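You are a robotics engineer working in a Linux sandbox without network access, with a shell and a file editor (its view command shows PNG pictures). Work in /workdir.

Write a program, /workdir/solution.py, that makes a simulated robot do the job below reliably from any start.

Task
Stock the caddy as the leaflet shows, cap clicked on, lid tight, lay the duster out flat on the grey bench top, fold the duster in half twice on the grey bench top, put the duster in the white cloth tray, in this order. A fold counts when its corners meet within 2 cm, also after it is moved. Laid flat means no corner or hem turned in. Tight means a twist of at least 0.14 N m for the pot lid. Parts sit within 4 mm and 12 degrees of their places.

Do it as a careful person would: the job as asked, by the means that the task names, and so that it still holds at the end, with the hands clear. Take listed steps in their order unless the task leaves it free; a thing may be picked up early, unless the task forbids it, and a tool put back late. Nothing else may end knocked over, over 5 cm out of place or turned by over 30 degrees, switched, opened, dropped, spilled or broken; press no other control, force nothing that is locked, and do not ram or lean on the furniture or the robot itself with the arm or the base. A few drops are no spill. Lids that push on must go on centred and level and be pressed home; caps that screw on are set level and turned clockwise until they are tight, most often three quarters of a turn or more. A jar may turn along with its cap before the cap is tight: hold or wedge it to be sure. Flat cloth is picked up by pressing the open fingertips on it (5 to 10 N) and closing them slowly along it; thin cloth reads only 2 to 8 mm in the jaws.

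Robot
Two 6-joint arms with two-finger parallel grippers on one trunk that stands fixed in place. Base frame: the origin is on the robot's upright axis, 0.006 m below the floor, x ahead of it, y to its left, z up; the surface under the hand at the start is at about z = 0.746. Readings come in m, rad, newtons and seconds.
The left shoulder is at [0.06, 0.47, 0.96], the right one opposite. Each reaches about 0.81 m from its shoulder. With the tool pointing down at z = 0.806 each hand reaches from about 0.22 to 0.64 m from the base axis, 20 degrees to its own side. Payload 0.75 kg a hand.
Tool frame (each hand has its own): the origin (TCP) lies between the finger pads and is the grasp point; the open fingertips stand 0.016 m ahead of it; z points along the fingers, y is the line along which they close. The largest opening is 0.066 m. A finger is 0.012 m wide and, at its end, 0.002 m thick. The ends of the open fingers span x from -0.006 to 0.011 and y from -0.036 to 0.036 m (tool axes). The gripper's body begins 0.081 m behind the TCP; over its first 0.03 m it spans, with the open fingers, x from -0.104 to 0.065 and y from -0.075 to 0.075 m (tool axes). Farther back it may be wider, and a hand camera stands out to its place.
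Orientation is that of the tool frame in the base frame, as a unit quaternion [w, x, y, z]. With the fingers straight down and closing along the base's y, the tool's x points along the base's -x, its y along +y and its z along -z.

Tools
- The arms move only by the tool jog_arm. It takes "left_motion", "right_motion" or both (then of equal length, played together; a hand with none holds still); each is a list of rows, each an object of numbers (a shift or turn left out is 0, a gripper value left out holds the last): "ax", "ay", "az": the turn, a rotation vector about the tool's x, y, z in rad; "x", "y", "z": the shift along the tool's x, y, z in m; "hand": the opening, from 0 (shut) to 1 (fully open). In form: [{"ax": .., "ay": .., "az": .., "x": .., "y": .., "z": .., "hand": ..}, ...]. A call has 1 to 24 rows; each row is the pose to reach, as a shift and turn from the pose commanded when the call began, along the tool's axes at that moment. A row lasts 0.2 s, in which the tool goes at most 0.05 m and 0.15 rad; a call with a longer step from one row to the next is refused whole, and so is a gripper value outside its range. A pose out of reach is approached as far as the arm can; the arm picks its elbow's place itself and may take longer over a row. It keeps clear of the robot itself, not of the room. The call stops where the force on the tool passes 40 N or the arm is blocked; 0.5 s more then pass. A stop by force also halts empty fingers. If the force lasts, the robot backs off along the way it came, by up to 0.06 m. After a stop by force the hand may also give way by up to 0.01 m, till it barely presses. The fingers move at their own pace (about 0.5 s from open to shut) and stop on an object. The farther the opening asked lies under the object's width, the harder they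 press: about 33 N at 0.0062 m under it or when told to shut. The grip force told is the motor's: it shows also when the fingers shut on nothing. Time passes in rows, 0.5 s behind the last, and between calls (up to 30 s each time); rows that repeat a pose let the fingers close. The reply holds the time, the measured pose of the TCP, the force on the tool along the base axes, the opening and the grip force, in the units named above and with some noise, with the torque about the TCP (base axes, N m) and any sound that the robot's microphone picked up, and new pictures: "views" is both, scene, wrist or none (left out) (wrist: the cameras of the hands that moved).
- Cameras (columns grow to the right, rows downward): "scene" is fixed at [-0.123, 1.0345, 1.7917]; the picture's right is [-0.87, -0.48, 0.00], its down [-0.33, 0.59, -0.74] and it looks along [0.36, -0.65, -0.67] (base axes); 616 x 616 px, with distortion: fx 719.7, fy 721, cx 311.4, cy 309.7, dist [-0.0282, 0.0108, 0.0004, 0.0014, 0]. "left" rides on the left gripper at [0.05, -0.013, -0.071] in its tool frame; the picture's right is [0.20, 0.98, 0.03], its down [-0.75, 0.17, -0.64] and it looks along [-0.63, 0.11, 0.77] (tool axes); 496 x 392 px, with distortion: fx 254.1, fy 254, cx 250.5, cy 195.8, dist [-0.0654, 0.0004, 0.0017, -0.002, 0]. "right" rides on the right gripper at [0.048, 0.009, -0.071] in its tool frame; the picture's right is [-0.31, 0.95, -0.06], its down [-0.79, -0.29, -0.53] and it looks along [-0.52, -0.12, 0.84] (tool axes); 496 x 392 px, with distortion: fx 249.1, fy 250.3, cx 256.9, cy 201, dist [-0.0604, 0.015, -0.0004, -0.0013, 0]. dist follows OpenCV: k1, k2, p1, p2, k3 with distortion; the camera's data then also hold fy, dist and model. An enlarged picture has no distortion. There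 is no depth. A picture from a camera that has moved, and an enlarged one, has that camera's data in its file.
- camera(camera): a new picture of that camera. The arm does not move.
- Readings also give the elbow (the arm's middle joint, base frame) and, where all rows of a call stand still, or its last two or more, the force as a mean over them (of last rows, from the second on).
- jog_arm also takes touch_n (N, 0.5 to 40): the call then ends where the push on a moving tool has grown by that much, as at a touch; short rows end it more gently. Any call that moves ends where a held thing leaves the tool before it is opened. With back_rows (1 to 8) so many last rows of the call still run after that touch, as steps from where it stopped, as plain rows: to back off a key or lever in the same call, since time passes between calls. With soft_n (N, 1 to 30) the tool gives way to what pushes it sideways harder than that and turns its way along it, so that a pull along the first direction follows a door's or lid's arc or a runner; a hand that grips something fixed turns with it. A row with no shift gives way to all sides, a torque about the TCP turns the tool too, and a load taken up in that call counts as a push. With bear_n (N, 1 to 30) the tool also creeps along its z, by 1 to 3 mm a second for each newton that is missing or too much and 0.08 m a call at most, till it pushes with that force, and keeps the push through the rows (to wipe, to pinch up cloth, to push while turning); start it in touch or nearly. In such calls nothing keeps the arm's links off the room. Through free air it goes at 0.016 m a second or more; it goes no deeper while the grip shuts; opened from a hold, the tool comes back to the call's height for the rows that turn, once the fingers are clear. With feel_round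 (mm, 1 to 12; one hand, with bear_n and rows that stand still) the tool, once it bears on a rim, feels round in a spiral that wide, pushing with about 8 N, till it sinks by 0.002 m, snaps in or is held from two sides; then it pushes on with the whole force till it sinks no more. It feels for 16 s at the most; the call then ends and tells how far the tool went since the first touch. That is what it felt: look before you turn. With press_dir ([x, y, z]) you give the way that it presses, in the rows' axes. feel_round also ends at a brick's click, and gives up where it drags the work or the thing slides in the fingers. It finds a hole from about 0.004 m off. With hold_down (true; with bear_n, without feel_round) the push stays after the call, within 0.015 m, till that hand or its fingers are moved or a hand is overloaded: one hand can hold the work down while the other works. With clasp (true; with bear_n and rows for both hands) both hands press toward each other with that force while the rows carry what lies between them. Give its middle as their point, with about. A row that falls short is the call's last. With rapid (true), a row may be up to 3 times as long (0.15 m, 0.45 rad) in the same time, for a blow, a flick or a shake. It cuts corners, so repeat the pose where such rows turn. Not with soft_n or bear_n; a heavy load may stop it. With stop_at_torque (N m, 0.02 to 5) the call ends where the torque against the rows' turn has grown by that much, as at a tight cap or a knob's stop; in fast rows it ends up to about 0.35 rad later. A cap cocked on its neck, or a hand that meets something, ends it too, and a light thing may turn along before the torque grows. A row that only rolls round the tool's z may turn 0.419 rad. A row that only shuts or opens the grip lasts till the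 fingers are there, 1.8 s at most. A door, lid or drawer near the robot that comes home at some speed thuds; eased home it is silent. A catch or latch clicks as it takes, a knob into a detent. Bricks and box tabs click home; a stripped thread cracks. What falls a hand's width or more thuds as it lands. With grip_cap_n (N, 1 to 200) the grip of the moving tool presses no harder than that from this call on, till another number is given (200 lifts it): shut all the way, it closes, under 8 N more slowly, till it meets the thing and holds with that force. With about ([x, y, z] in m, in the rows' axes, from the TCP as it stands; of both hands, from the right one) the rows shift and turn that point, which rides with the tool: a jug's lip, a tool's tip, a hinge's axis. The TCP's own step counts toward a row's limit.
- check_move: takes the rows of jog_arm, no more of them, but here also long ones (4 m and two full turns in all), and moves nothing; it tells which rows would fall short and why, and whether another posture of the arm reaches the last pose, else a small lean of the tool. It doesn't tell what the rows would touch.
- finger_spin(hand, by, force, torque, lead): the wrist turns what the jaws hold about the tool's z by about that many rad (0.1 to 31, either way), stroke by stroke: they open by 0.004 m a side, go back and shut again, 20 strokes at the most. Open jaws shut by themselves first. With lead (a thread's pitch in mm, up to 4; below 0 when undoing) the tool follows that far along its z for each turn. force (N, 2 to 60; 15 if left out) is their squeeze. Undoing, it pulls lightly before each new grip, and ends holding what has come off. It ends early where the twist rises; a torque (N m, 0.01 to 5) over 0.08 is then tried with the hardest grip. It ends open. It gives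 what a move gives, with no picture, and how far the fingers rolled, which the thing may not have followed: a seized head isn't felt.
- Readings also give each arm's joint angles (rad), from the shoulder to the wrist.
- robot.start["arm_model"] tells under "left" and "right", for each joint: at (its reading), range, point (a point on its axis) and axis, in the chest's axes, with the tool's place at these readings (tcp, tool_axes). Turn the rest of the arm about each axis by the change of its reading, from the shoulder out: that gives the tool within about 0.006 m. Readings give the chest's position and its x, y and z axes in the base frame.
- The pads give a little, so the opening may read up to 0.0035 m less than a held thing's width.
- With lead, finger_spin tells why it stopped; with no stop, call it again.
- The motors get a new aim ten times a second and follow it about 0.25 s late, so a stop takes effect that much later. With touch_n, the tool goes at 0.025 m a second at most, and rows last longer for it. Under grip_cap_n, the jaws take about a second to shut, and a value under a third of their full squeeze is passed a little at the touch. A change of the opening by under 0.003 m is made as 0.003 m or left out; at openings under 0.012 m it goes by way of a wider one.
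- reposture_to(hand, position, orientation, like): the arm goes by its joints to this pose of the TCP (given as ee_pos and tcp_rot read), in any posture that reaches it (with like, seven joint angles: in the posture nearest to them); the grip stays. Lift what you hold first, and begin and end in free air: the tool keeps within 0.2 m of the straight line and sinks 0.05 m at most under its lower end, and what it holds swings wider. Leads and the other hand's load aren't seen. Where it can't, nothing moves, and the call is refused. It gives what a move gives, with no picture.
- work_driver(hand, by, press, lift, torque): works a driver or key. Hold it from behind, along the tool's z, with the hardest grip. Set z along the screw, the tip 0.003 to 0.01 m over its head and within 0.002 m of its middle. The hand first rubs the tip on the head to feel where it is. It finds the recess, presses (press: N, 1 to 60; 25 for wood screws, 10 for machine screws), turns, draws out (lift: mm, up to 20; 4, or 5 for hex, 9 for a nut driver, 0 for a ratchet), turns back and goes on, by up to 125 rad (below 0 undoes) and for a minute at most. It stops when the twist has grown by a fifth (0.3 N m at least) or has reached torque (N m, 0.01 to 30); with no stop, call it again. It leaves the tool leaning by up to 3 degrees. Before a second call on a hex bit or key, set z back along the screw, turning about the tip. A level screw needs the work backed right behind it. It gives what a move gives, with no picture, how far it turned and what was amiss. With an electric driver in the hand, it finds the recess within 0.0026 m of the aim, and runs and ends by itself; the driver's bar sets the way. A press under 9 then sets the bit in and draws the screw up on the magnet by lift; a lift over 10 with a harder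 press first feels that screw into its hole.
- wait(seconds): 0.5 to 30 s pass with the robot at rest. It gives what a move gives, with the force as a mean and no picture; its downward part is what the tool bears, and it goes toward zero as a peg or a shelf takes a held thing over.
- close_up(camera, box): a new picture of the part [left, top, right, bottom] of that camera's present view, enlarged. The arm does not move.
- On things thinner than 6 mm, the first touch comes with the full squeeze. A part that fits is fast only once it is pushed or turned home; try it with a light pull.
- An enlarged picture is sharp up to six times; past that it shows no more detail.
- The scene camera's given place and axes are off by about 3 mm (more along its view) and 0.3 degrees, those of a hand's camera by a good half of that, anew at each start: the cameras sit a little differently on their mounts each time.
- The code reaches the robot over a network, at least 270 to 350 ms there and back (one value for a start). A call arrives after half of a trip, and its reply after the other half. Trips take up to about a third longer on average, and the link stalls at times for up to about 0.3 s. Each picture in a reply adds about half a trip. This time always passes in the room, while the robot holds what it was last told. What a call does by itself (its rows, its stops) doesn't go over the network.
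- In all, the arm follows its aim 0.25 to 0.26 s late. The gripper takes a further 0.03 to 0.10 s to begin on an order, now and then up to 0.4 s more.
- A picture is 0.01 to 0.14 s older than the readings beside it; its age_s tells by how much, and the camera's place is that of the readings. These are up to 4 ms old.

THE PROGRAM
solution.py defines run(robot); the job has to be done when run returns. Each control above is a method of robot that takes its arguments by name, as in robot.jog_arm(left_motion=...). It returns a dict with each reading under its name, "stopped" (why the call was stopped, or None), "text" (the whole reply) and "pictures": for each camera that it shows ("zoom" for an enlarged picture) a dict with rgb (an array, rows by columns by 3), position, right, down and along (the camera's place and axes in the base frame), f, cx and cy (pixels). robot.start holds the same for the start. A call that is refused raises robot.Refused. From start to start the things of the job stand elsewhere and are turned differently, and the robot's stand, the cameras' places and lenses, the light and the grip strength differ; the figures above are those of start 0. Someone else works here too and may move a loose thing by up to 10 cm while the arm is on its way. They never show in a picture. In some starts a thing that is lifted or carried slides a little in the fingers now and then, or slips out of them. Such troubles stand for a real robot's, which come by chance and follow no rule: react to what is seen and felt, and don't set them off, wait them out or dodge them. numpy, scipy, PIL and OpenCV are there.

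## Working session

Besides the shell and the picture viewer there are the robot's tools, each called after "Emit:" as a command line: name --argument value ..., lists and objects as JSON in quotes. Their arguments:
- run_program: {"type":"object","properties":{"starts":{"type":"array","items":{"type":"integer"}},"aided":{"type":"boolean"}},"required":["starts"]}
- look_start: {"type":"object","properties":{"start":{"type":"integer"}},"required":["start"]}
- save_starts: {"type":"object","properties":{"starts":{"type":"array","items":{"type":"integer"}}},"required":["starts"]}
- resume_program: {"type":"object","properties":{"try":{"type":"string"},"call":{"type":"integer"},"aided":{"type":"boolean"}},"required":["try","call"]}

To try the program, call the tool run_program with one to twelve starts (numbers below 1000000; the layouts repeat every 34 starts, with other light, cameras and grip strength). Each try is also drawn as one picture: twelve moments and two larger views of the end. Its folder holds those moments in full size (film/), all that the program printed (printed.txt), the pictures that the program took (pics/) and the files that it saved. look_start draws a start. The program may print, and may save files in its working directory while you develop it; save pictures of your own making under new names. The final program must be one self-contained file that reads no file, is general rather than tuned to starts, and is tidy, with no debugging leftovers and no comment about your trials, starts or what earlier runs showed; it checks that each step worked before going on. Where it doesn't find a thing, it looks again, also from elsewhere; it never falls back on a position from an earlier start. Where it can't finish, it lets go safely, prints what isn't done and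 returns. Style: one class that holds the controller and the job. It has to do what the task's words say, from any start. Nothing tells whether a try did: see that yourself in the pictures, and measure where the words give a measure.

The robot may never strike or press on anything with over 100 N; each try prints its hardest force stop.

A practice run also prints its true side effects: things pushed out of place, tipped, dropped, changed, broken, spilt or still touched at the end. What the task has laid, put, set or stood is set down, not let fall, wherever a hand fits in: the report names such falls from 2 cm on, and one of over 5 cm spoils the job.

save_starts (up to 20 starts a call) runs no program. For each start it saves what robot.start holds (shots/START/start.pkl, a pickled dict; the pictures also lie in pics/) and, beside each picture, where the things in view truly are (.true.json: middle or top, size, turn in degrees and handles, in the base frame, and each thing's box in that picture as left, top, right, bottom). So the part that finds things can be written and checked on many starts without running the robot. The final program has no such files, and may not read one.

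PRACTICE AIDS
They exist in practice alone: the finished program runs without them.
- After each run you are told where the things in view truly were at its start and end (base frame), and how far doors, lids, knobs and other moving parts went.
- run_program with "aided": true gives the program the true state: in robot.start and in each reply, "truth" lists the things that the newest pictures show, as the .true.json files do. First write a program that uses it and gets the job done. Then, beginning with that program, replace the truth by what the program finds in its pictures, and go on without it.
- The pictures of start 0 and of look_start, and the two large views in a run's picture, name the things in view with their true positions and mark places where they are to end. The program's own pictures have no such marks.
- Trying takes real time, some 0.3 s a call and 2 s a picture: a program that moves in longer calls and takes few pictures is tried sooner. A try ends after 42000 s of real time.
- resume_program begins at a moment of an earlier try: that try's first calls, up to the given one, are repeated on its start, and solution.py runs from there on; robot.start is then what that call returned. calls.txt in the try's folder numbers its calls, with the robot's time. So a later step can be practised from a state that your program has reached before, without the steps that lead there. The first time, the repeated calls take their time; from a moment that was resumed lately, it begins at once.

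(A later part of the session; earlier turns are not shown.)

View /workdir/tmp/o.png

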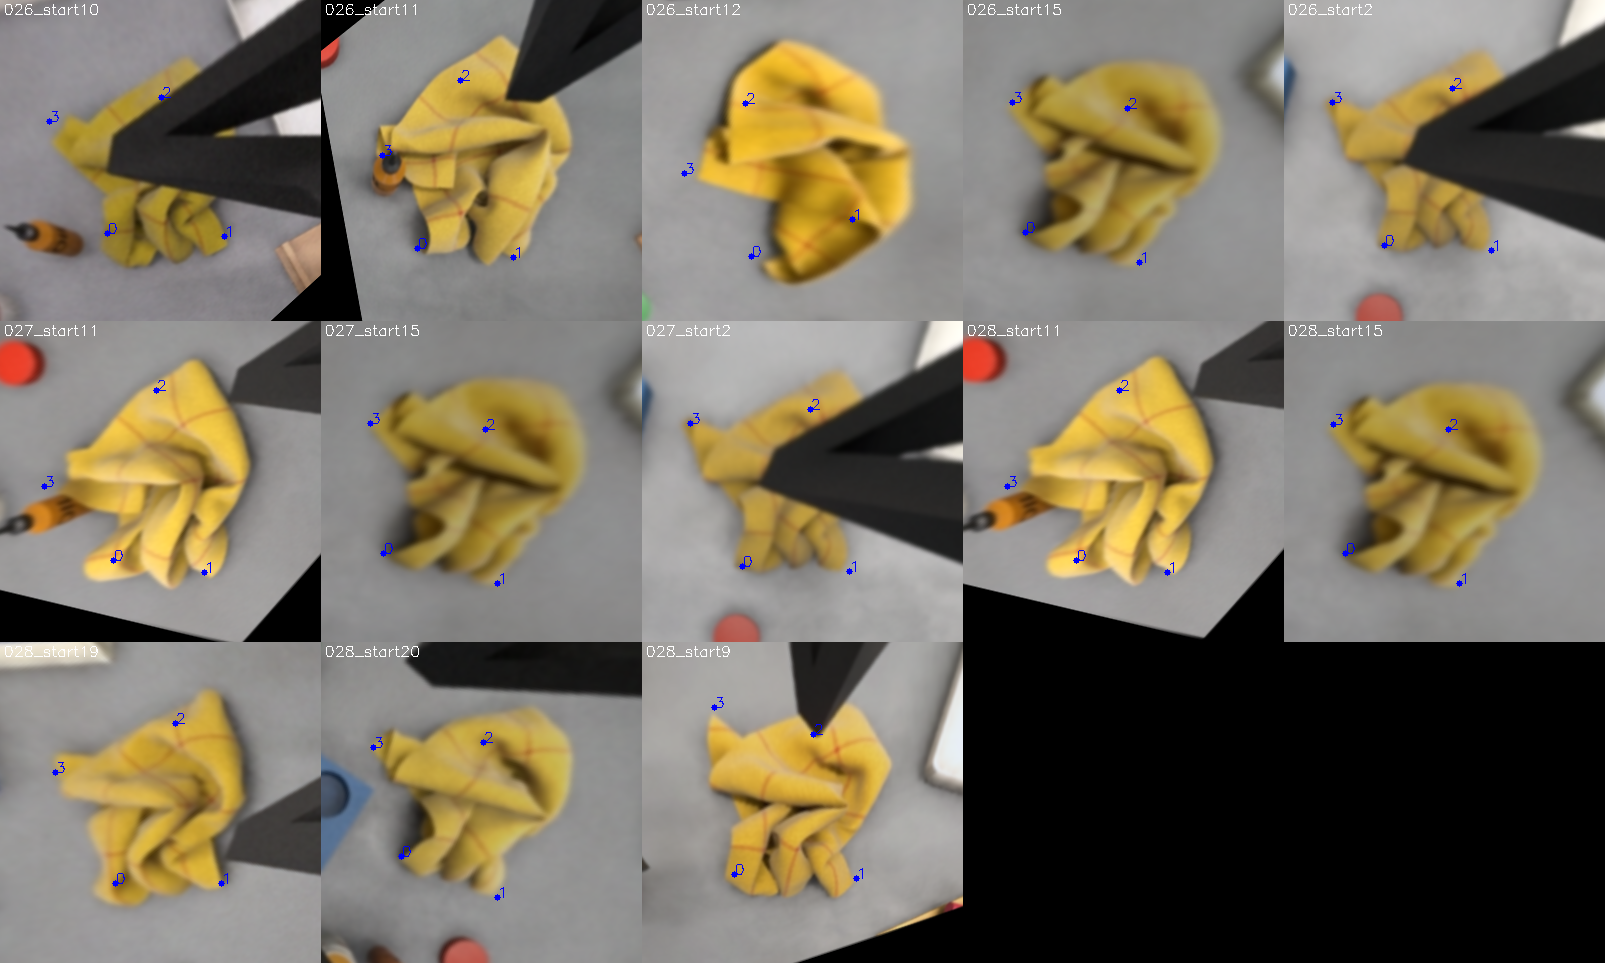

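```bash
cd /workdir && python - <<'E'
from dev.ed import *
sub('src/10_head.py','''REST_SIZE = (''','''DUSTER_SIZE = np.array([0.26, 0.35, 0.0])
REST_SIZE = (''')
s=open('src/20_vision.py').read().rstrip('\n')+'''


def ring_area(ring):
    return np.cross(ring, np.roll(ring, -1, 0))[:, 2].sum() / 2


def even_ring(ring, step=0.002):
    """A closed line, anticlockwise and with its points at even steps."""
    ring = np.vstack([ring, ring[:1]])[::1 if ring_area(ring) > 0 else -1]
    run = np.r_[0, np.cumsum(length(np.diff(ring, axis=0)))]
    return np.stack([np.interp(np.arange(0, run[-1], step), run, column) for column in ring.T], -1)


def rim_corners(rim):
    """The corners of a cloth's rim: tip, the ways of the rim before and after it, how square it is."""
    def spot(offset):
        return np.roll(rim, -offset, 0)

    def opening(before, after):
        return np.arctan2(np.cross(after, before)[:, 2], (after * before).sum(1)) % (2 * np.pi)

    sharp = opening(spot(-9) - rim, spot(9) - rim) + opening(spot(-20) - rim, spot(20) - rim)
    before, after = unit(spot(-32) - spot(-4)), unit(spot(32) - spot(4))
    crooked = np.max([length(np.cross(spot(way * offset) - spot(way * 4), side))
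                      for way, side in ((-1, before), (1, after)) for offset in range(0, 32, 4)], 0)
    square = np.exp(-((opening(before, after) - np.pi / 2) / 0.35) ** 2 - (crooked / 0.007) ** 2)
    tips = np.flatnonzero((sharp == ndimage.minimum_filter1d(sharp, 25, mode="wrap")) & (sharp < 5.2))
    return [(rim[i], before[i], after[i], square[i]) for i in tips]


def rim_box(rim):
    """The four-sided figure whose sides run along most of a rim, anticlockwise, a long side first."""
    box = np.c_[cv2.boxPoints(cv2.minAreaRect(rim[:, :2].astype(np.float32))), np.full(4, rim[0, 2])]
    box = box[::1 if ring_area(box) > 0 else -1]
    nearest = segment_gap(rim[:, None], box, np.roll(box, -1, 0)).argmin(1)
    lines = []
    for side in range(4):
        points = np.vstack([rim[nearest == side], box[side], box[(side + 1) % 4]])
        dx, dy, x, y = cv2.fitLine(1000 * points[:, :2].astype(np.float32), cv2.DIST_HUBER, 0, 0.01, 0.001).ravel()
        lines.append([dy, -dx, (dx * y - dy * x) / 1000])
    meets = np.cross(np.roll(lines, 1, 0), lines)
    box[:, :2] = meets[:, :2] / meets[:, 2:]
    return np.roll(box, int(length(box[1] - box[0]) < length(box[2] - box[1])), 0)

'''
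open('src/20_vision.py','w').write(s)
sub('src/30_control.py','''        self.stocker = "left"
''','''        self.stocker = "left"
        self.caddy_home = None
        self.site = None
''')
sub('dev/harness.py','''def run(robot):
    job = Dev(robot, globals().get('STATE'))''','''def find_state(robot):
    import glob
    if not robot.start.get('time'): return None
    best = []
    for f in glob.glob('/workdir/runs/*/state_*.pkl'):
        if not any(k in f for k in globals().get('MARKS', ('stocked',))): continue
        now = pickle.load(open(f, 'rb'))['now']
        best.append((abs(now['time'] - robot.start['time']) * .002 + sum(length(np.array(now[h + '_ee_pos']) - robot.start[h + '_ee_pos']) for h in HANDS), -os.path.getmtime(f), f))
    open('notes.txt', 'a').write(f'STATE {min(best)}\\n')
    return min(best)[2]
def run(robot):
    job = Dev(robot, globals().get('STATE') or find_state(robot))''')
sub('dev/harness.py','''    def done(self)''','''    def cloth_note(self, view, rim, tag='cloth'):
        d = self.true('duster'); c = np.r_[(rim.min(0) + rim.max(0))[:2] / 2, self.level]; H = .26; cell = .0013
        g = level_grid(c, H, cell)[::-1, ::-1].transpose(1, 0, 2); im = (sample(view['image'], project(view, g)) * 150).clip(0, 255).astype(np.uint8)[..., ::-1].copy()
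        P = lambda p: (int((H - p[1] + c[1]) / cell + .5), int((H - p[0] + c[0]) / cell + .5))
        for p in rim[::4]: im[min(P(p)[1], len(im) - 1), min(P(p)[0], len(im) - 1)] = (255, 0, 255)
        for t, b, a, s in rim_corners(rim): cv2.putText(im, f'{s:.1f}', P(t - .012 * (a + b)), 0, .35, (255, 255, 255))
        box = rim_box(rim); own = []
        if d:
            own = carry(inverse(self.to_true()), np.array(d['own_corners']))
            for i, p in enumerate(own): cv2.circle(im, P(p), 2, (255, 0, 0), -1); cv2.putText(im, str(i), P(p), 0, .4, (255, 0, 0))
            own = ((own - self.level * UP) * 1000).round().astype(int).tolist()
        cv2.putText(im, f'{os.getcwd()[-11:]} {self.n} {d and d.get("lies_open")}', (3, 14), 0, .45, (255, 255, 255))
        cv2.imwrite(f'fit_{self.n:03d}_{tag}.jpg', im)
        self.note(tag, 'area', round(ring_area(rim) / .091, 3), 'sides', (length(np.roll(box, -1, 0) - box) * 1000).round(), 'dent', round(1000 * length(even_ring(box)[:, None] - rim).min(1).max()), '|', d and (d.get('lies_open'), round(1000 * (d['top_z'] - self.caddy0[0]['centre'][2] + .015))), own, d and {k: v for k, v in d.items() if k not in ('name', 'centre', 'corners', 'own_corners', 'top_z', 'lies_open', 'box')} or '')
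    def done(self)''')
sub('dev/harness.py',"self.__dict__.setdefault('lid_turn', 0);","self.__dict__.setdefault('lid_turn', 0); self.__dict__.setdefault('caddy_home', self.place['caddy']);")
E
cat > src/70_cloth.py <<'E'

    # ------------------------------------------------------------ room for the duster

    def towing(self, start, shift):
        """How to tow the caddy by the part that leads: (part, tool pose, opening) or None."""
        hand, here = self.stocker, self.place["caddy"]
        name = "lid" if shift @ start[:3, 0] > 0 else "can"
        self.move_caddy(start)
        holds = [self.best_hold(hand, (name, grip_of(GRIP_AT[name], lean))) for lean in LEANS]
        self.move_caddy(shifted(start, shift))
        options = [(ease + later - 0.5 * np.arccos(-tool[2, 2]), name, tool, width) for ease, tool, width in filter(None, holds)
                   for later in [self.ease(hand, shifted(tool, shift), width, (name,))] if later is not None
                   and np.abs(self.posture(hand, tool) - self.posture(hand, shifted(tool, shift))).max() < 1.3]
        self.move_caddy(here)
        return max(options, key=lambda option: option[0])[1:] if options else None

    def tow_caddy(self, shift):
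        hand = self.stocker
        towing = self.towing(self.place["caddy"], shift)
        if not towing:
            raise RuntimeError("the caddy can't be moved")
        name, tool, width = towing
        before = self.seat(name)[:3, 3]
        self.travel(hand, self.posture(hand, shifted(tool, 0.075 * UP)), width)
        self.track_caddy(self.look(hand, self.caddy_corners()))
        tool = shifted(tool, self.seat(name)[:3, 3] - before)
        self.approach(hand, tool, (0.01, 0.0))
        self.close_on(hand, name, self.seat(name))
        self.held[hand] = None
        self.lost["caddy"] = self.place["caddy"][:3, 3]
        self.slide(hand, shifted(tool, shift), 0.01, touching=True)
        self.note('towed', name, shift, (self.tool(hand) - shifted(tool, shift))[:3, 3] * 1000, self.force(hand))  #D
        self.move_caddy(shifted(self.place["caddy"], shift))
        self.set_jaws(hand, width)
        self.slide(hand, shifted(self.tool(hand), 0.09 * UP))
        self.refind_caddy()
        del self.lost["caddy"]
        self.note('   now', self.place["caddy"][:3, 3], np.degrees(bearing((inverse(self.caddy_home) @ self.place["caddy"])[:, 0])))  #D

    def clear_site(self):
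        """Choose where the duster is to lie flat, and draw the caddy aside if it is in the way."""
        ring = even_ring(box_corners(DUSTER_SIZE)[:4], 0.0435)
        sites = np.array([pose(about_z(yaw), spot) for yaw in np.arange(-3, 4) * 0.1
                          for spot in level_grid(np.array([0.44, -0.02, self.level]), 0.15, 0.015).reshape(-1, 3)])
        rims = ring @ sites[:, :3, :3].transpose(0, 2, 1) + sites[:, None, :3, 3]

        def room(name, frame, enough):
            gaps = distance_to(name, frame, rims.reshape(-1, 3) + 0.003 * UP).reshape(len(sites), -1)
            return -np.maximum(enough - gaps.min(1), 0) ** 2

        reach = np.max([length(flat(sites[:, :3, 3] + sites[:, :3, :3] @ [0.11, -0.145 * SENSE[hand], 0] - SHOULDER[hand]))
                        for hand in HANDS], 0)
        merit = (sum(room(name, self.place[name], 0.07) for name in ("tray", "rest", "leaflet") if name in self.place)
                 - np.maximum(0.06 - self.bench_margin(rims).min(1), 0) ** 2 - 0.5 * np.maximum(reach - 0.58, 0) ** 2)
        caddy, options = self.place["caddy"], []
        for far, way in [(0.0, 0.0), *itertools.product(np.arange(0.04, 0.33, 0.04), np.arange(-3, 4) * 0.15)]:
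            shift = far * np.sign(caddy[1, 0]) * heading(bearing(caddy[:, 0]) + way)
            ends = [shifted(caddy, shift) @ pose(about_z(way + swerve), 0) for swerve in (-0.2, 0.2)]
            edge = np.vstack([even_ring(self.caddy_corners(end)[:4], 0.02) for end in ends])
            if not far or (self.bench_margin(edge).min() > 0.02 and all(
                    distance_to(name, self.place[name], edge).min() > 0.02 for name in ("leaflet", "tray", "rest") if name in self.place)):
                total = merit + 0.6 * room("caddy", shifted(caddy, shift), 0.12)
                options.append((total.max() - 0.0006 * (far > 0) - 0.003 * far - 0.0008 * abs(way), shift, sites[total.argmax()]))
        for score, shift, self.site in sorted(options, key=lambda option: -option[0]):
            self.note('site', score * 1e3, shift, self.site[:3, 3], bearing(self.site[:, 0]))  #D
            if not shift.any():
                break
            if self.towing(caddy, shift) and self.towing(shifted(caddy, shift), -shift):
                return self.tow_caddy(shift)

    # ------------------------------------------------------------ handling cloth

    def cloth_share(self, view, spots):
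        """How much like the duster some places on the bench look."""
        pixels = project(view, spots)
        share = sample(tint(view, "cloth"), pixels)
        for name in ("rest", "oil", "rod", "brush"):
            if name in self.place:
                hull = cv2.convexHull(project(view, self.extent(name, margin=0.004)).clip(-9999, 9999).astype(np.int32))
                share *= sample(cv2.fillConvexPoly(np.ones(view["size"][::-1], np.float32), hull, 0), pixels)
        return share * ~self.on_leaflet(view, spots.reshape(-1, 3)).reshape(share.shape)

    def see_duster(self):
        """The duster's rim, as the scene camera sees it with the arms out of the way."""
        for half in (0.27, 0.27, 0.45, 0.3):
            centre = self.place["duster"][:3, 3]
            grid = level_grid(centre + 0.002 * UP, half, 0.0015)
            self.park(level_grid(centre, 0.22, 0.04).reshape(-1, 3))
            view = self.look("scene", centre + half * heading(np.arange(12) * np.pi / 6))
            mask = (cv2.GaussianBlur(self.cloth_share(view, grid), (0, 0), 1) > 0.5).astype(np.uint8)
            for step in (cv2.MORPH_CLOSE, cv2.MORPH_OPEN):
                mask = cv2.morphologyEx(mask, step, np.ones((5, 5) if step == cv2.MORPH_CLOSE else (3, 3)))
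            contour = max(cv2.findContours(mask, cv2.RETR_EXTERNAL, cv2.CHAIN_APPROX_NONE)[0], key=cv2.contourArea, default=None)
            if contour is None or cv2.contourArea(contour) < 3000:
                continue
            rim = even_ring(ndimage.gaussian_filter1d(grid[contour[:, 0, 1], contour[:, 0, 0]], 1, axis=0, mode="wrap"))
            rim = rim - 0.002 * UP
            self.place["duster"] = pose(np.eye(3), (rim.min(0) + rim.max(0)) / 2)
            if in_picture(view, project(view, rim), 5).all() and np.abs(rim - centre).max() < half - 0.005:
                self.cloth_note(view, rim)  #D
                return rim
        raise RuntimeError("the duster was not found")

    def tips(self, hand):
        """The pose of the fingertips."""
        return self.tool(hand) @ pose(np.eye(3), TIPS)

    def sweep(self, stops, step=0.02, widths=None, touching=True):
        """Move the fingertips of one or both hands, in step, through some poses."""
        paths, last = {hand: [] for hand in stops[0]}, {hand: self.tips(hand) for hand in stops[0]}
        for stop in stops:
            moves = np.array([six_of(inverse(last[hand]) @ stop[hand]) for hand in stop])
            for part, hand in itertools.product(self.eased(max(length(moves[:, :3]).max() / 0.12,
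                                                               length(moves[:, 3:]).max() / step)), stop):
                frame = between(last[hand], stop[hand], part)
                paths[hand].append(self.posture(hand, self.within_reach(hand, frame[:3, :3], frame[:3, 3])))
            last = stop
        self.follow(paths, widths, touching)

    def stance(self, hand, spot, across, moves=()):
        """The best pose of fingertips that stand level round a spot, close along a way and can make some moves."""
        options = []
        for flip, lean in itertools.product((-1, 1), np.arange(-5, 6) * 0.17):
            tips = pose(pointing_down(bearing(across) + flip * np.pi / 2, lean), spot)
            tools = [move @ tips @ pose(np.eye(3), -TIPS) for move in (np.eye(4), *moves)]
            eases = [self.ease(hand, tool, 0.05, ()) for tool in tools]
            if None not in eases and np.ptp([self.posture(hand, tool) for tool in tools], axis=0).max() < 2.6:
                options.append((np.mean(eases) - 0.6 * abs(lean), tips))
        return max(options, key=lambda option: option[0], default=None)

    def press(self, stances, widths, force):
        """Work the jaws through some openings while the fingertips bear on the bench."""
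        aims = {}
        for hand, tips in stances.items():
            q = self.posture(hand, tips @ pose(np.eye(3), -TIPS))
            aims[hand] = self.lead(hand, [q] * len(widths)) + np.outer(ramp(np.arange(len(widths)), -1, 1), self.strain(hand, q, force))
        self.play(aims, {hand: widths for hand in stances})

    def holds_cloth(self, hand):
        return 0.0008 < self.width(hand) < 0.02

    @staticmethod
    def raised(stances, height, aside=0.0):
        return {hand: shifted(tips, height * UP + aside) for hand, tips in stances.items()}

    def hover_over(self, stances, height, width):
        goals = {hand: self.posture(hand, self.within_reach(hand, tips[:3, :3], tips[:3, 3]))
                 for hand, tips in self.raised(stances, height).items()}
        if len(goals) == 1:
            return self.travel(*goals.popitem(), width)
        self.follow({hand: self.route(hand, q) for hand, q in goals.items()}, dict.fromkeys(goals, width))

    def pinch(self, stances, width):
        """Gather up the cloth between the fingertips."""
        self.hover_over(stances, 0.07, width)
        for force in (6.0, 8.0, 10.0):
            self.sweep([self.raised(stances, 0.014)], 0.02, dict.fromkeys(stances, width), False)
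            self.sweep([self.raised(stances, 0.002)], 0.008)
            self.press(stances, np.r_[width, width, np.linspace(width, 0, 8)], force)
            self.play({hand: [self.aim[hand]] for hand in stances}, dict.fromkeys(stances, 0.0))
            for hand in stances: self.note('pinch', hand, force, self.width(hand), self.force(hand), (self.tips(hand) - stances[hand])[:3, 3] * 1000, stances[hand][:3, 3], 'lean', np.arccos(-stances[hand][2, 2]))  #D
            stances = {hand: tips for hand, tips in stances.items() if not self.holds_cloth(hand)}
            if not stances:
                return
            width = min(width + 0.008, OPENING)
            self.press(stances, np.linspace(0, width, 4), 3.0)
        raise RuntimeError("the fingers don't catch the duster")

    def check_hold(self, hands):
        if not all(map(self.holds_cloth, hands)):
            raise RuntimeError("the duster slipped out of the fingers")

    def smooth_out(self, stances, width):
        """Let go of a pinch so that its ridge is spread flat again."""
        self.press(stances, np.r_[0, np.linspace(0, width, 7), width], 4.0)
        self.sweep([self.raised(stances, 0.07)], touching=False)

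    # ------------------------------------------------------------ spreading

    def site_corner(self, hand, side, inset=0.0):
        """A corner of the site: side is -1 for the near edge and 1 for the far one."""
        return carry(self.site, (DUSTER_SIZE / 2 - inset) * [side, -SENSE[hand], 0])

    def pull_out(self, rim):
        """Draw the part of a heap's near hem that is farthest from its place toward it."""
        options = []
        for owner, hand, way in itertools.product(HANDS, HANDS, np.arange(6) * np.pi / 6):
            goal = self.site_corner(owner, -1, 0.04)
            index = (rim @ self.site[:3, :3] @ [-1.0, -0.6 * SENSE[owner], 0]).argmax()
            spot = rim[index] + 0.017 * unit(rim[index - 15] + rim[(index + 15) % len(rim)] - 2 * rim[index])
            move = pose(np.eye(3), goal - spot)
            stance = self.stance(hand, spot, heading(way), [move])
            if stance:
                options.append((stance[0] + 10 * length(goal - spot) - 0.5 * abs(heading(way) @ unit(spot - rim[index])),
                                hand, stance[1], move))
        if not options:
            raise RuntimeError("the duster is out of reach")
        _, hand, tips, move = max(options, key=lambda option: option[0])
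        self.note('PULL', hand, tips[:3, 3], move[:3, 3])  #D
        self.pinch({hand: tips}, 0.04)
        self.place["duster"] = shifted(self.place["duster"], move[:3, 3] / 2)
        self.sweep([{hand: shifted(tips, 0.06 * UP)}, {hand: shifted(move @ tips, 0.012 * UP)}])
        self.smooth_out({hand: move @ tips}, 0.045)

    def hem_grips(self, rim):
        """The best two corners to hang the duster by: stances, and the site's side that they go to; or None."""
        corners, options = rim_corners(rim), []
        for first, second in itertools.permutations(corners, 2):
            along = second[0] - first[0]
            inward = unit(np.cross(UP, along))
            beyond = -((rim - first[0]) @ inward).min()
            askew = abs(unit(along) @ self.site[:3, 0])
            if length(along) > 0.2 and beyond < 0.06:
                options.append((first[3] + second[3] + 2 * np.exp(-((length(along) - 0.34) / 0.07) ** 2)
                                - 25 * beyond - 1.5 * askew ** 2, first, second, inward))
        for score, first, second, inward in sorted(options, key=lambda option: -option[0])[:3]:
            side, stances = -np.sign(inward @ self.site[:3, 0]), {}
            ends = [(first[0], first[2], first[1], first[3]), second]
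            for hand, (tip, hem, flank, square) in zip(HANDS[::-int(side)], ends):
                spot = tip + 0.028 * hem + 0.02 * flank if square > 0.4 else tip + 0.025 * unit(hem + flank)
                move = shifted(hinge(swing(inward, -side * self.site[:3, 0]), spot), self.site_corner(hand, side, 0.03) - spot)
                stances[hand] = self.stance(hand, spot, hem if square > 0.4 else second[0] - first[0], [move])
            self.note('hem', score, side, first[0], first[3], second[0], second[3], [bool(s) for s in stances.values()])  #D
            if all(stances.values()):
                return {hand: stance[1] for hand, stance in stances.items()}, side
        return None

    def hang_and_lay(self, stances, side):
        """Lift the duster by two corners, stretch the hem between them and draw it down on to the site."""
        self.pinch(stances, 0.04)
        left, right = (stances[hand][:3, 3] for hand in HANDS)
        rotation = swing(left - right, self.site[:3, 1])

        def held(back, height, span):
            return {hand: pose(rotation @ stances[hand][:3, :3], carry(
                self.site, [side * (DUSTER_SIZE[0] / 2 - 0.02 - back), -SENSE[hand] * span / 2, height])) for hand in HANDS}

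        span = length(left - right) - 0.06
        self.place["duster"] = self.site
        self.sweep([{hand: shifted(tips, 0.08 * UP + 0.03 * SENSE[hand] * unit(left - right)) for hand, tips in stances.items()},
                    held(0.14, 0.3, span)], 0.025)
        while span < 0.4 and length(self.tips("left")[:3, 3] - self.tips("right")[:3, 3]) > span - 0.008:
            self.check_hold(HANDS)
            span += 0.015
            self.sweep([held(0.14, 0.3, span)])
            self.note('   span', span, length(self.tips("left")[:3, 3] - self.tips("right")[:3, 3]), self.force('left'), self.force('right'))  #D
        span = length(self.tips("left")[:3, 3] - self.tips("right")[:3, 3])
        self.look('scene', carry(self.site, box_corners((0.2, 0.4, 0.32))))  #D
        self.sweep([held(0.28, 0.28, span), held(0.025, 0.015, span), held(0.0, 0.004, span)], 0.016)
        self.check_hold(HANDS)
        self.smooth_out(held(0.0, 0.0, span), 0.046)

    def spread_duster(self):
        for _ in range(4):
            rim = self.see_duster()
            self.mark('seen')  #D
            grips = ring_area(rim) > 0.04 and self.hem_grips(rim)
            if grips:
                self.hang_and_lay(*grips)
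            else:
                self.pull_out(rim)
        self.see_duster()
E
cat > tmp/y2.py <<'E'
def experiment(j):
    j.clear_site();j.mark('site')
    j.spread_duster();j.mark('seen')
E
python build.py tmp/y2.py && cat > tmp/lay3.py <<'E'
from dev.util import *
from lay import plot
import time
ims=[]
for r in sorted(glob.glob('runs/02[3-8]_*/state_*stocked.pkl')):
    r=r.split('/')[1];j=state(r,'stocked');L=[];j.note=lambda *a:L.append(a);T=[];j.tow_caddy=T.append;t=time.time();j.clear_site()
    print(r,len(L),L[-1][1:],round(time.time()-t,1))
    im=plot(j,[carry(j.site,box_corners(DUSTER_SIZE)[:4])]+[j.caddy_corners()[:4]+s for s in T],S=230);cv2.putText(im,r,(3,14),0,.5,(0,255,255));ims.append(im)
mont(ims,'tmp/o.png',5)
E
python tmp/lay3.py | sed 's/np.float64//g;s/array//g' | cut -c1-150
```

```text
023_start18 1 ((-2.3300872789582137), ([ 0.02,  0.12, -0.  ]), ([0.46, 0.04, 0.73]), (-0.09999999999999999)) 0.3
024_start21 1 ((-0.39536071351794927), ([ 0.,  0., -0.]), ([0.42, 0.01, 0.74]), (0.0)) 0.1
024_start29 1 ((-1.2440349441536072), ([0., 0., 0.]), ([0.46, 0.1 , 0.74]), (-0.30000000000000004)) 0.0
026_start0 1 ((-0.9735677703906256), ([ 0.,  0., -0.]), ([ 0.41, -0.07,  0.74]), (0.0)) 0.1
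026_start10 1 ((-2.91441180850826), ([-0.01,  0.08, -0.  ]), ([ 0.42, -0.01,  0.73]), (0.0)) 1.2
026_start12 1 ((-1.1634810248652678), ([0.07, 0.1 , 0.  ]), ([0.42, 0.01, 0.74]), (0.0)) 1.3
027_start13 1 ((-1.6875857910062795), ([0.02, 0.12, 0.  ]), ([0.41, 0.08, 0.74]), (-0.09999999999999999)) 1.2
027_start2 1 ((-6.747317469001229), ([0.05, 0.15, 0.  ]), ([ 0.4 , -0.02,  0.73]), (0.0)) 1.0
027_start5 1 ((-4.768807568106319), ([ 0.01,  0.04, -0.  ]), ([ 0.4 , -0.05,  0.74]), (-0.09999999999999999)) 0.8
027_start6 1 ((-1.160751263664531), ([-0.,  0., -0.]), ([ 0.46, -0.05,  0.74]), (0.09999999999999999)) 0.0
028_start14 1 ((-2.4007715752492382), ([ 0.03,  0.07, -0.  ]), ([ 0.42, -0.01,  0.75]), (0.0)) 0.9
028_start15 1 ((-2.204119606080758), ([ 0.01,  0.08, -0.  ]), ([ 0.46, -0.02,  0.75]), (0.0)) 0.5
028_start16 1 ((-2.3626610526654988), ([-0.01,  0.12, -0.  ]), ([0.44, 0.02, 0.74]), (-0.09999999999999999)) 0.9
028_start17 1 ((0.0), ([ 0.,  0., -0.]), ([ 0.42, -0.01,  0.73]), (0.0)) 0.1
028_start19 1 ((-1.2379496060985198), ([-0.04,  0.11, -0.  ]), ([ 0.46, -0.01,  0.75]), (0.0)) 1.2
028_start20 1 ((-2.159109826553805), ([ 0.07,  0.19, -0.  ]), ([0.46, 0.02, 0.74]), (-0.09999999999999999)) 0.9
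```

View /workdir/tmp/o.png

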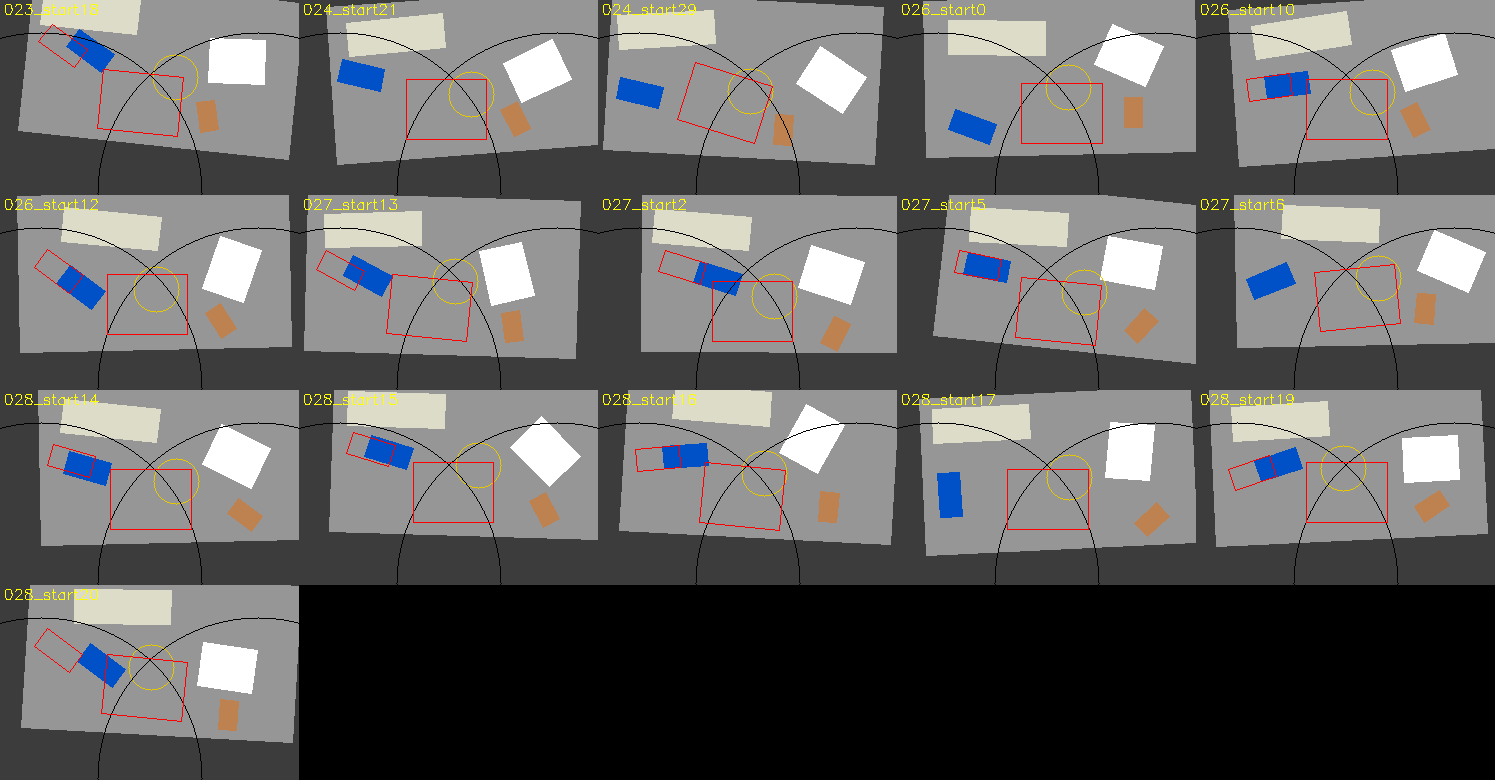

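Emit:
resume_program --try "028_start20" --call 379 --aided true

```text
start 20: the program ran to its end; ended at 918 s after 74 calls; force stops 0; side effects: none; picture: runs/029_start20/film.png
truly, at the start (base frame, m): care caddy middle [0.555, 0.209, 0.759], turned -123.0 degrees; spray can middle [0.676, 0.177, 0.795], turned -117.0 degrees; grease pot middle [0.374, 0.145, 0.77], turned -87.0 degrees; oil bottle middle [0.368, 0.09, 0.795], turned 127.0 degrees; wire brush middle [0.381, -0.367, 0.763], turned 174.0 degrees; brass rod middle [0.345, -0.329, 0.762], turned -101.0 degrees; polishing stone middle [0.285, -0.338, 0.762], turned -114.0 degrees; can cap middle [0.505, 0.406, 0.758], turned 17.0 degrees; pot lid middle [0.368, 0.003, 0.751], turned 5.0 degrees; duster middle [0.534, -0.004, 0.764], its own corners [[0.478, 0.069, 0.745], [0.436, -0.03, 0.747], [0.598, -0.017, 0.745], [0.593, 0.099, 0.745]], 25% lying open; grey bench top top [0.593, -0.059, 0.744], turned -94.0 degrees; white cloth tray top [0.538, -0.338, 0.748], turned -98.0 degrees; tool rest middle [0.331, -0.34, 0.75], turned -94.0 degrees; cloth tray middle [0.538, -0.338, 0.757], turned -98.0 degrees
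truly, at the end (base frame, m): care caddy middle [0.623, 0.359, 0.759], turned -115.0 degrees; spray can middle [0.666, 0.41, 0.802], turned -96.0 degrees; grease pot middle [0.615, 0.3, 0.777], turned 153.0 degrees; oil bottle middle [0.641, 0.357, 0.802], turned -127.0 degrees; brass rod middle [0.598, 0.376, 0.806], turned -43.0 degrees; polishing stone middle [0.569, 0.321, 0.801], turned 66.0 degrees; can cap middle [0.666, 0.41, 0.846], turned -2.0 degrees; pot lid middle [0.615, 0.3, 0.801], turned 166.0 degrees; duster middle [0.451, 0.028, 0.748], its own corners [[0.357, 0.192, 0.747], [0.357, -0.132, 0.745], [0.564, -0.158, 0.745], [0.599, 0.186, 0.745]], 88% lying open; grey bench top top [0.593, -0.059, 0.744], turned -94.0 degrees; white cloth tray top [0.538, -0.338, 0.748], turned -98.0 degrees; cloth tray middle [0.538, -0.338, 0.757], turned -98.0 degrees; tool rest middle [0.331, -0.34, 0.75], turned -94.0 degrees
```

Emit:
resume_program --try "028_start17" --call 364 --aided true

```text
start 17: the program ran to its end; ended at 899 s after 79 calls; force stops 0; side effects: none; picture: runs/030_start17/film.png
truly, at the start (base frame, m): care caddy middle [0.447, 0.421, 0.752], turned -176.0 degrees; spray can middle [0.344, 0.3, 0.787], turned -62.0 degrees; grease pot middle [0.417, 0.064, 0.763], turned -90.0 degrees; oil bottle middle [0.582, 0.212, 0.787], turned -16.0 degrees; wire brush middle [0.379, -0.407, 0.75], turned -100.0 degrees; brass rod middle [0.337, -0.397, 0.753], turned -137.0 degrees; polishing stone middle [0.29, -0.384, 0.749], turned -136.0 degrees; can cap middle [0.518, 0.177, 0.75], turned -3.0 degrees; pot lid middle [0.34, -0.014, 0.743], turned 128.0 degrees; duster middle [0.508, -0.099,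 0.755], its own corners [[0.42, -0.053, 0.737], [0.438, -0.172, 0.737], [0.585, -0.078, 0.737], [0.544, 0.025, 0.737]], 28% lying open; grey bench top top [0.559, -0.054, 0.737], turned -87.0 degrees; white cloth tray top [0.609, -0.384, 0.741], turned -95.0 degrees; cloth tray middle [0.609, -0.384, 0.749], turned -95.0 degrees; tool rest middle [0.337, -0.456, 0.743], turned -137.0 degrees
truly, at the end (base frame, m): care caddy middle [0.447, 0.422, 0.752], turned -177.0 degrees; spray can middle [0.511, 0.407, 0.794], turned -41.0 degrees; grease pot middle [0.389, 0.399, 0.77], turned 146.0 degrees; oil bottle middle [0.453, 0.404, 0.794], turned 2.0 degrees; wire brush middle [0.509, 0.456, 0.799], turned -177.0 degrees; brass rod middle [0.45, 0.453, 0.799], turned 21.0 degrees; polishing stone middle [0.386, 0.45, 0.794], turned 93.0 degrees; can cap middle [0.511, 0.407, 0.838], turned 19.0 degrees; pot lid middle [0.389, 0.399, 0.793], turned -70.0 degrees; duster middle [0.422, -0.002, 0.739], its own corners [[0.318, 0.178, 0.738], [0.296, -0.167, 0.742], [0.558, -0.174, 0.737], [0.557, 0.169, 0.737]], 92% lying open; grey bench top top [0.559, -0.054, 0.737], turned -87.0 degrees; white cloth tray top [0.609, -0.384, 0.741], turned -95.0 degrees; cloth tray middle [0.609, -0.384, 0.749], turned -95.0 degrees; tool rest middle [0.337, -0.456, 0.743], turned -137.0 degrees
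```

```bash
cd /workdir; ls -d runs/029* runs/03*
```

```text
runs/029_start20
runs/030_start17
```

```bash
cd /workdir && cat > tmp/cl.py <<'E'
"""cl.py COLS W RUNGLOB... : the cloth charts of some runs, one run per row"""
from dev.util import *
cols,w=int(sys.argv[1]),int(sys.argv[2]);ims=[]
for g in sys.argv[3:]:
  for r in sorted(glob.glob('runs/'+g)):
    L=[cv2.resize(cv2.imread(f),(w,w),interpolation=cv2.INTER_AREA) for f in sorted(glob.glob(r+'/fit_*_cloth.jpg'))]
    while len(L)%cols:L.append(np.zeros((w,w,3),np.uint8))
    ims+=L
mont(ims,'tmp/o.png',cols)
E
python tmp/cl.py 5 360 '029*' '030*'; tmp/n.sh '029*' '.' 190 | grep -v span; tmp/n.sh '030*' '.' 190; ls -l --time-style=full-iso runs/029*/notes.txt runs/030*/notes.txt
```

```text
== 029_start20
STATE (np.float64(0.0013449489742782123), -1799034702.694469, '/workdir/runs/028_start20/state_379_stocked.pkl')
[379 720.3] site -2.1591 [ 0.07 0.19 -0. ] [0.46 0.02 0.74] -0.1
[381 725.2] track [0.28] True [ 0.3 -0.31 0. ] ([-0.5, -0.8, 0.0], -127.0, 0)
[384 732.1] closed left can 0.0339
[385 737.4] towed can [ 0.07 0.19 -0. ] [ -3.43 -25.33 0.19] [-11.9 -5.4 1.4]
[390 743.8] search_caddy [0.66] True [0.62 0.36 0.75]
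[391 743.8] search_caddy [0.12] False [0.56 0.39 0.79]
[392 743.8] search_caddy [0.06] False [0.61 0.36 0.77]
[393 743.8] search_caddy [0.06] False [0.57 0.38 0.78]
[394 743.8] now [0.63 0.36 0.74] 12.0768
[394 743.8] MARK site real 32 cpu 3
[396 750.5] cloth area 0.269 sides [168. 135. 154. 210.] dent 33 | (0.25, 57) [[480, 69, 1], [438, -30, 3], [600, -17, 1], [595, 99, 1]] 
[396 750.5] MARK seen real 35 cpu 3
[396 750.5] PULL left [0.48 0.04 0.74] [-0.1 0.13 0. ]
[401 768.6] pinch left 6.0 0.0075 [ 1. -1.6 12.5] [1.52 0.36 3.16] [0.48 0.04 0.74] lean 0.17
[406 781.5] cloth area 0.355 sides [198. 170. 249. 131.] dent 16 | (0.34, 55) [[377, 192, 1], [345, 73, 4], [541, 16, 1], [598, 95, 1]] 
[406 781.5] MARK seen real 114 cpu 4
[406 781.5] PULL right [0.36 0.08 0.74] [-0.01 -0.18 0. ]
[411 799.2] pinch right 6.0 0.0044 [-2.1 -5.2 12.5] [ 3.08 -2.91 2.03] [0.36 0.08 0.74] lean 0.34
[416 811.6] cloth area 0.576 sides [243. 164. 253. 281.] dent 20 | (0.53, 45) [[331, 151, 1], [342, -123, 1], [560, 25, 1], [595, 103, 1]] 
[416 811.6] MARK seen real 166 cpu 5
[416 811.6] hem 0.9713 -1.0 [0.33 0.15 0.74] 0.2713 [ 0.34 -0.12 0.74] 0.2331 [True, True]
[421 829.3] pinch left 6.0 0.0068 [ 0.8 -0.7 13.4] [ 2.14 -2.46 1.87] [0.35 0.13 0.74] lean 0.0
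[421 829.3] pinch right 6.0 0.0077 [-1.4 -1.8 11.3] [0.81 1.9 1.58] [ 0.35 -0.1 0.74] lean 0.0
[437 867.1] cloth area 1.015 sides [336. 273. 358. 264.] dent 11 | (0.95, 15) [[332, 195, 1], [314, -130, 3], [570, -165, 1], [599, 191, 1]] 
[437 867.1] MARK seen real 328 cpu 6
[437 867.1] hem 3.5812 1.0 [ 0.57 -0.16 0.74] 0.9529 [0.6 0.19 0.74] 0.8862 [True, True]
[441 878.7] >> jog_arm stopped in row 9 (right hand): the held thing left the tool; the commanded pose is now the measured one | 
[442 879.9] pinch right 6.0 0.0022 [0.5 0.6 2. ] [0.08 8.22 4.17] [ 0.55 -0.13 0.74] lean 0.34
[442 879.9] pinch left 6.0 0.0022 [0.5 0.4 3.6] [ -4.48 -14.07 4.05] [0.58 0.16 0.74] lean 0.34
[453 917.6] cloth area 0.939 sides [352. 240. 346. 255.] dent 25 | (0.88, 28) [[359, 192, 3], [359, -132, 1], [566, -158, 1], [601, 186, 1]] 
[453 917.6] MARK seen real 453 cpu 6
== 030_start17
STATE (np.float64(0.0010449489742782232), -1799034639.7243712, '/workdir/runs/028_start17/state_364_stocked.pkl')
[364 668.5] site 0.0 [ 0. 0. -0.] [ 0.42 -0.01 0.73] 0.0
[364 668.5] MARK site real 0 cpu 1
[366 672.5] cloth area 0.37 sides [185. 165. 188. 217.] dent 35 | (0.28, 61) [[416, -52, 0], [433, -171, 0], [581, -78, 0], [540, 25, 0]] 
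[366 672.5] MARK seen real 4 cpu 1
[366 672.5] PULL left [ 0.42 -0.07 0.73] [-0.09 0.2 0. ]
[372 695.9] pinch left 6.0 0.0023 [-4.6 4.3 10.8] [-0.42 1.62 1.99] [ 0.42 -0.07 0.73] lean 0.34
[378 713.3] cloth area 0.491 sides [247. 245. 210. 193.] dent 62 | (0.43, 54) [[335, 163, 6], [330, -67, 4], [533, -32, 0], [547, 72, 0]] 
[378 713.3] MARK seen real 83 cpu 2
[378 713.3] hem -0.2053 -1.0 [0.34 0.15 0.73] 0.0481 [ 0.33 -0.07 0.73] 0.1051 [True, True]
[384 733.3] pinch left 6.0 0.0063 [-1.2 0.5 12.7] [ 0.82 -2.61 1.5 ] [0.35 0.13 0.73] lean 0.0
[384 733.3] pinch right 6.0 0.009 [-0.5 0.6 12. ] [1.88 4.34 3.14] [ 0.36 -0.06 0.73] lean 0.0
[386 739.4] span 0.1424 0.1415 [ 3.7 -2.3 0.7] [6. 5.4 1. ]
[387 741.0] span 0.1574 0.1583 [ 1.9 -0.2 -1.6] [5.3 6. 1.9]
[388 742.6] span 0.1724 0.1694 [ 7.7 -8.4 4.9] [ 1.9 2.6 -0.9]
[389 744.4] span 0.1874 0.1896 [-2.6 2.5 -3.3] [3.8 3.7 0.9]
[390 746.0] span 0.2024 0.2011 [ 8.4 -8.5 4. ] [ 0.1 -0.7 -2.9]
[391 747.5] span 0.2174 0.2147 [ 0.9 -1.1 -2.1] [3.6 3.2 0. ]
[392 749.0] span 0.2324 0.2324 [-0.1 1.1 0.9] [ 1.6 2. -1.8]
[393 750.5] span 0.2474 0.2471 [-7.4 5.5 -4.4] [-2.1 -1.7 -2.2]
[394 751.9] span 0.2624 0.2573 [-7.1 5.2 -4. ] [5.8 5.2 2. ]
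[395 753.4] span 0.2774 0.2782 [ 8.3 -7. 2.5] [7.1 5.4 2.2]
[396 754.8] span 0.2924 0.2879 [-3.9 2.8 -2.8] [-1.3 -0.2 -2.6]
[397 756.3] span 0.3074 0.2918 [ 9.2 -10. 3.7] [6.7 7.8 1.4]
[405 778.3] cloth area 0.969 sides [339. 259. 356. 252.] dent 8 | (0.91, 17) [[290, 164, 3], [297, -168, 15], [553, -175, 0], [527, 179, 0]] 
[405 778.3] MARK seen real 267 cpu 3
[405 778.3] hem 3.3524 1.0 [ 0.55 -0.17 0.73] 0.7628 [0.53 0.18 0.73] 0.9058 [True, True]
[411 799.8] pinch right 6.0 0.0029 [ 0.9 3.3 13.4] [-0.81 7.96 4.45] [ 0.53 -0.15 0.73] lean 0.17
[411 799.8] pinch left 6.0 0.0025 [ 1.6 -3.6 9.8] [ -1.92 -10. 1.4 ] [0.51 0.15 0.73] lean 0.0
[413 805.8] span 0.2503 0.2471 [ 5. -5.1 1.3] [5.2 6.7 1.9]
[414 807.2] span 0.2653 0.2621 [ 6.4 -6.9 2.9] [4.4 5.1 1.8]
[415 808.6] span 0.2803 0.2744 [ 7.1 -7.3 1.8] [4.1 7.2 0.9]
[416 810.0] span 0.2953 0.277 [ 5.6 -10.6 2. ] [5.4 9.3 1.2]
[424 838.3] cloth area 0.973 sides [355. 256. 342. 252.] dent 7 | (0.9, 14) [[318, 178, 0], [300, -170, 9], [556, -173, 0], [553, 168, 0]] 
[424 838.3] MARK seen real 414 cpu 3
[424 838.3] hem 3.5029 1.0 [ 0.56 -0.17 0.73] 0.8234 [0.55 0.17 0.73] 0.8211 [True, True]
[430 860.3] pinch right 6.0 0.0023 [ 1.4 1.4 12.8] [0.47 3.49 4.11] [ 0.54 -0.14 0.73] lean 0.17
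[430 860.3] pinch left 6.0 0.0023 [-0.9 -2.1 10.5] [-0.65 -6.38 2.35] [0.53 0.14 0.73] lean 0.17
[432 866.2] span 0.2405 0.2364 [ 4.4 -6.3 1.2] [5.1 5.1 1.9]
[433 867.7] span 0.2555 0.2537 [ 4.3 -5.7 2.7] [5.1 4.2 2.2]
[434 869.1] span 0.2705 0.2686 [ 4.9 -6.4 2.7] [4.7 6.2 2.5]
[435 870.5] span 0.2855 0.2747 [ 5.2 -8.1 1.4] [4.6 8.1 1. ]
[443 898.6] cloth area 0.985 sides [358. 258. 342. 256.] dent 8 | (0.92, 14) [[315, 180, 1], [291, -165, 5], [553, -174, 0], [554, 169, 0]] 
[443 898.6] MARK seen real 547 cpu 4
-rw-r--r-- 1 agent agent 3323 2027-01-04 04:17:29.817816234 +0000 runs/029_start20/notes.txt
-rw-r--r-- 1 agent agent 3442 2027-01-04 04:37:02.392047663 +0000 runs/030_start17/notes.txt
```

View /workdir/tmp/o.png

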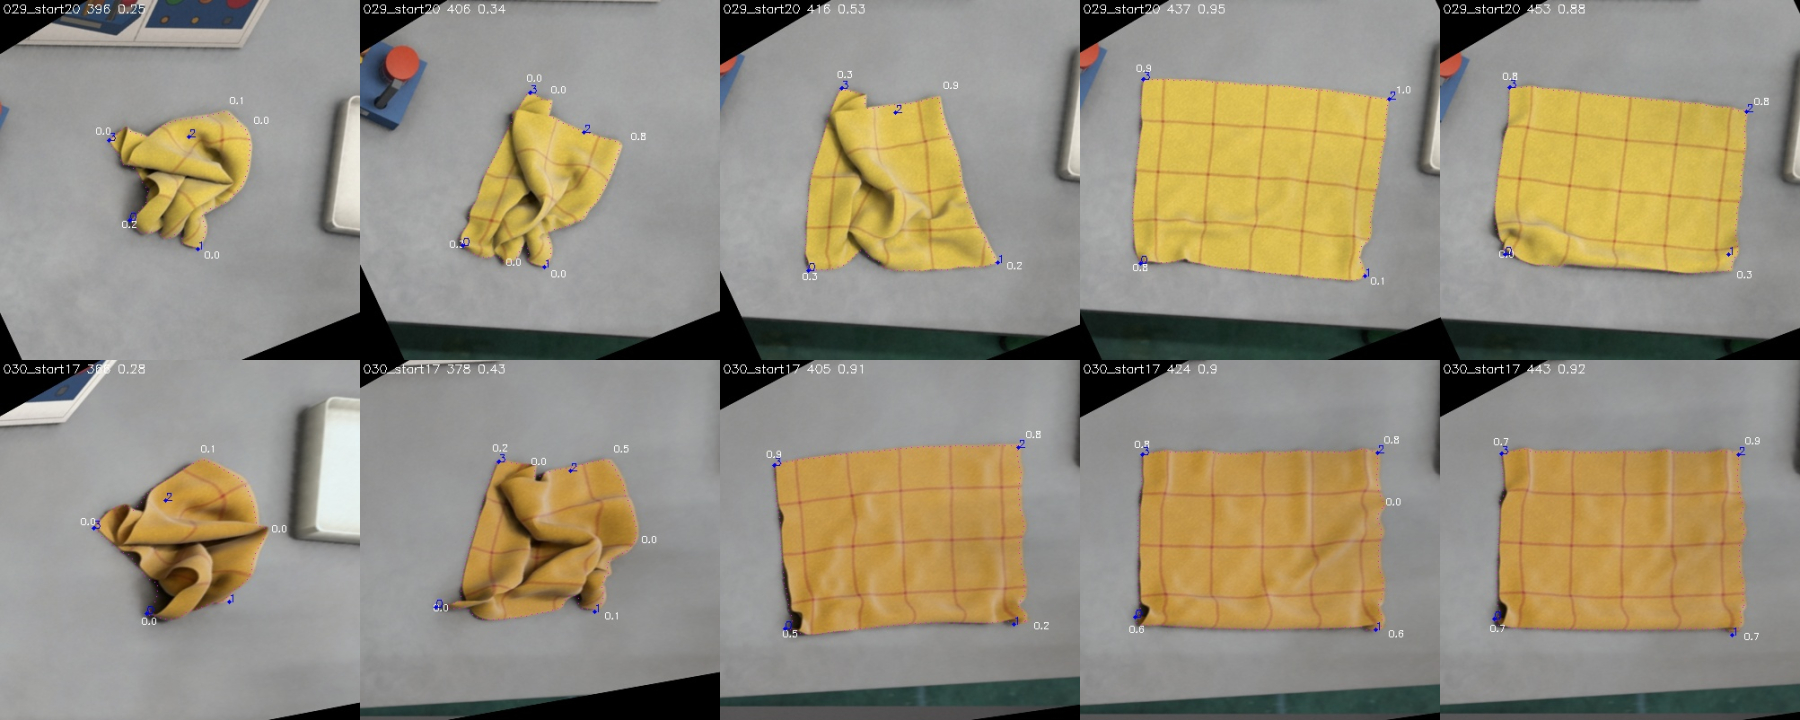

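```bash
cd /workdir && python -c "
import cv2
im=cv2.imread('runs/029_start20/film.png');print(im.shape);h=im.shape[0];im=im[int(h*.52):];s=1300/im.shape[1];cv2.imwrite('tmp/o.png',cv2.resize(im,None,fx=s,fy=s,interpolation=cv2.INTER_AREA))"
```

```text
(1000, 1280, 3)
```

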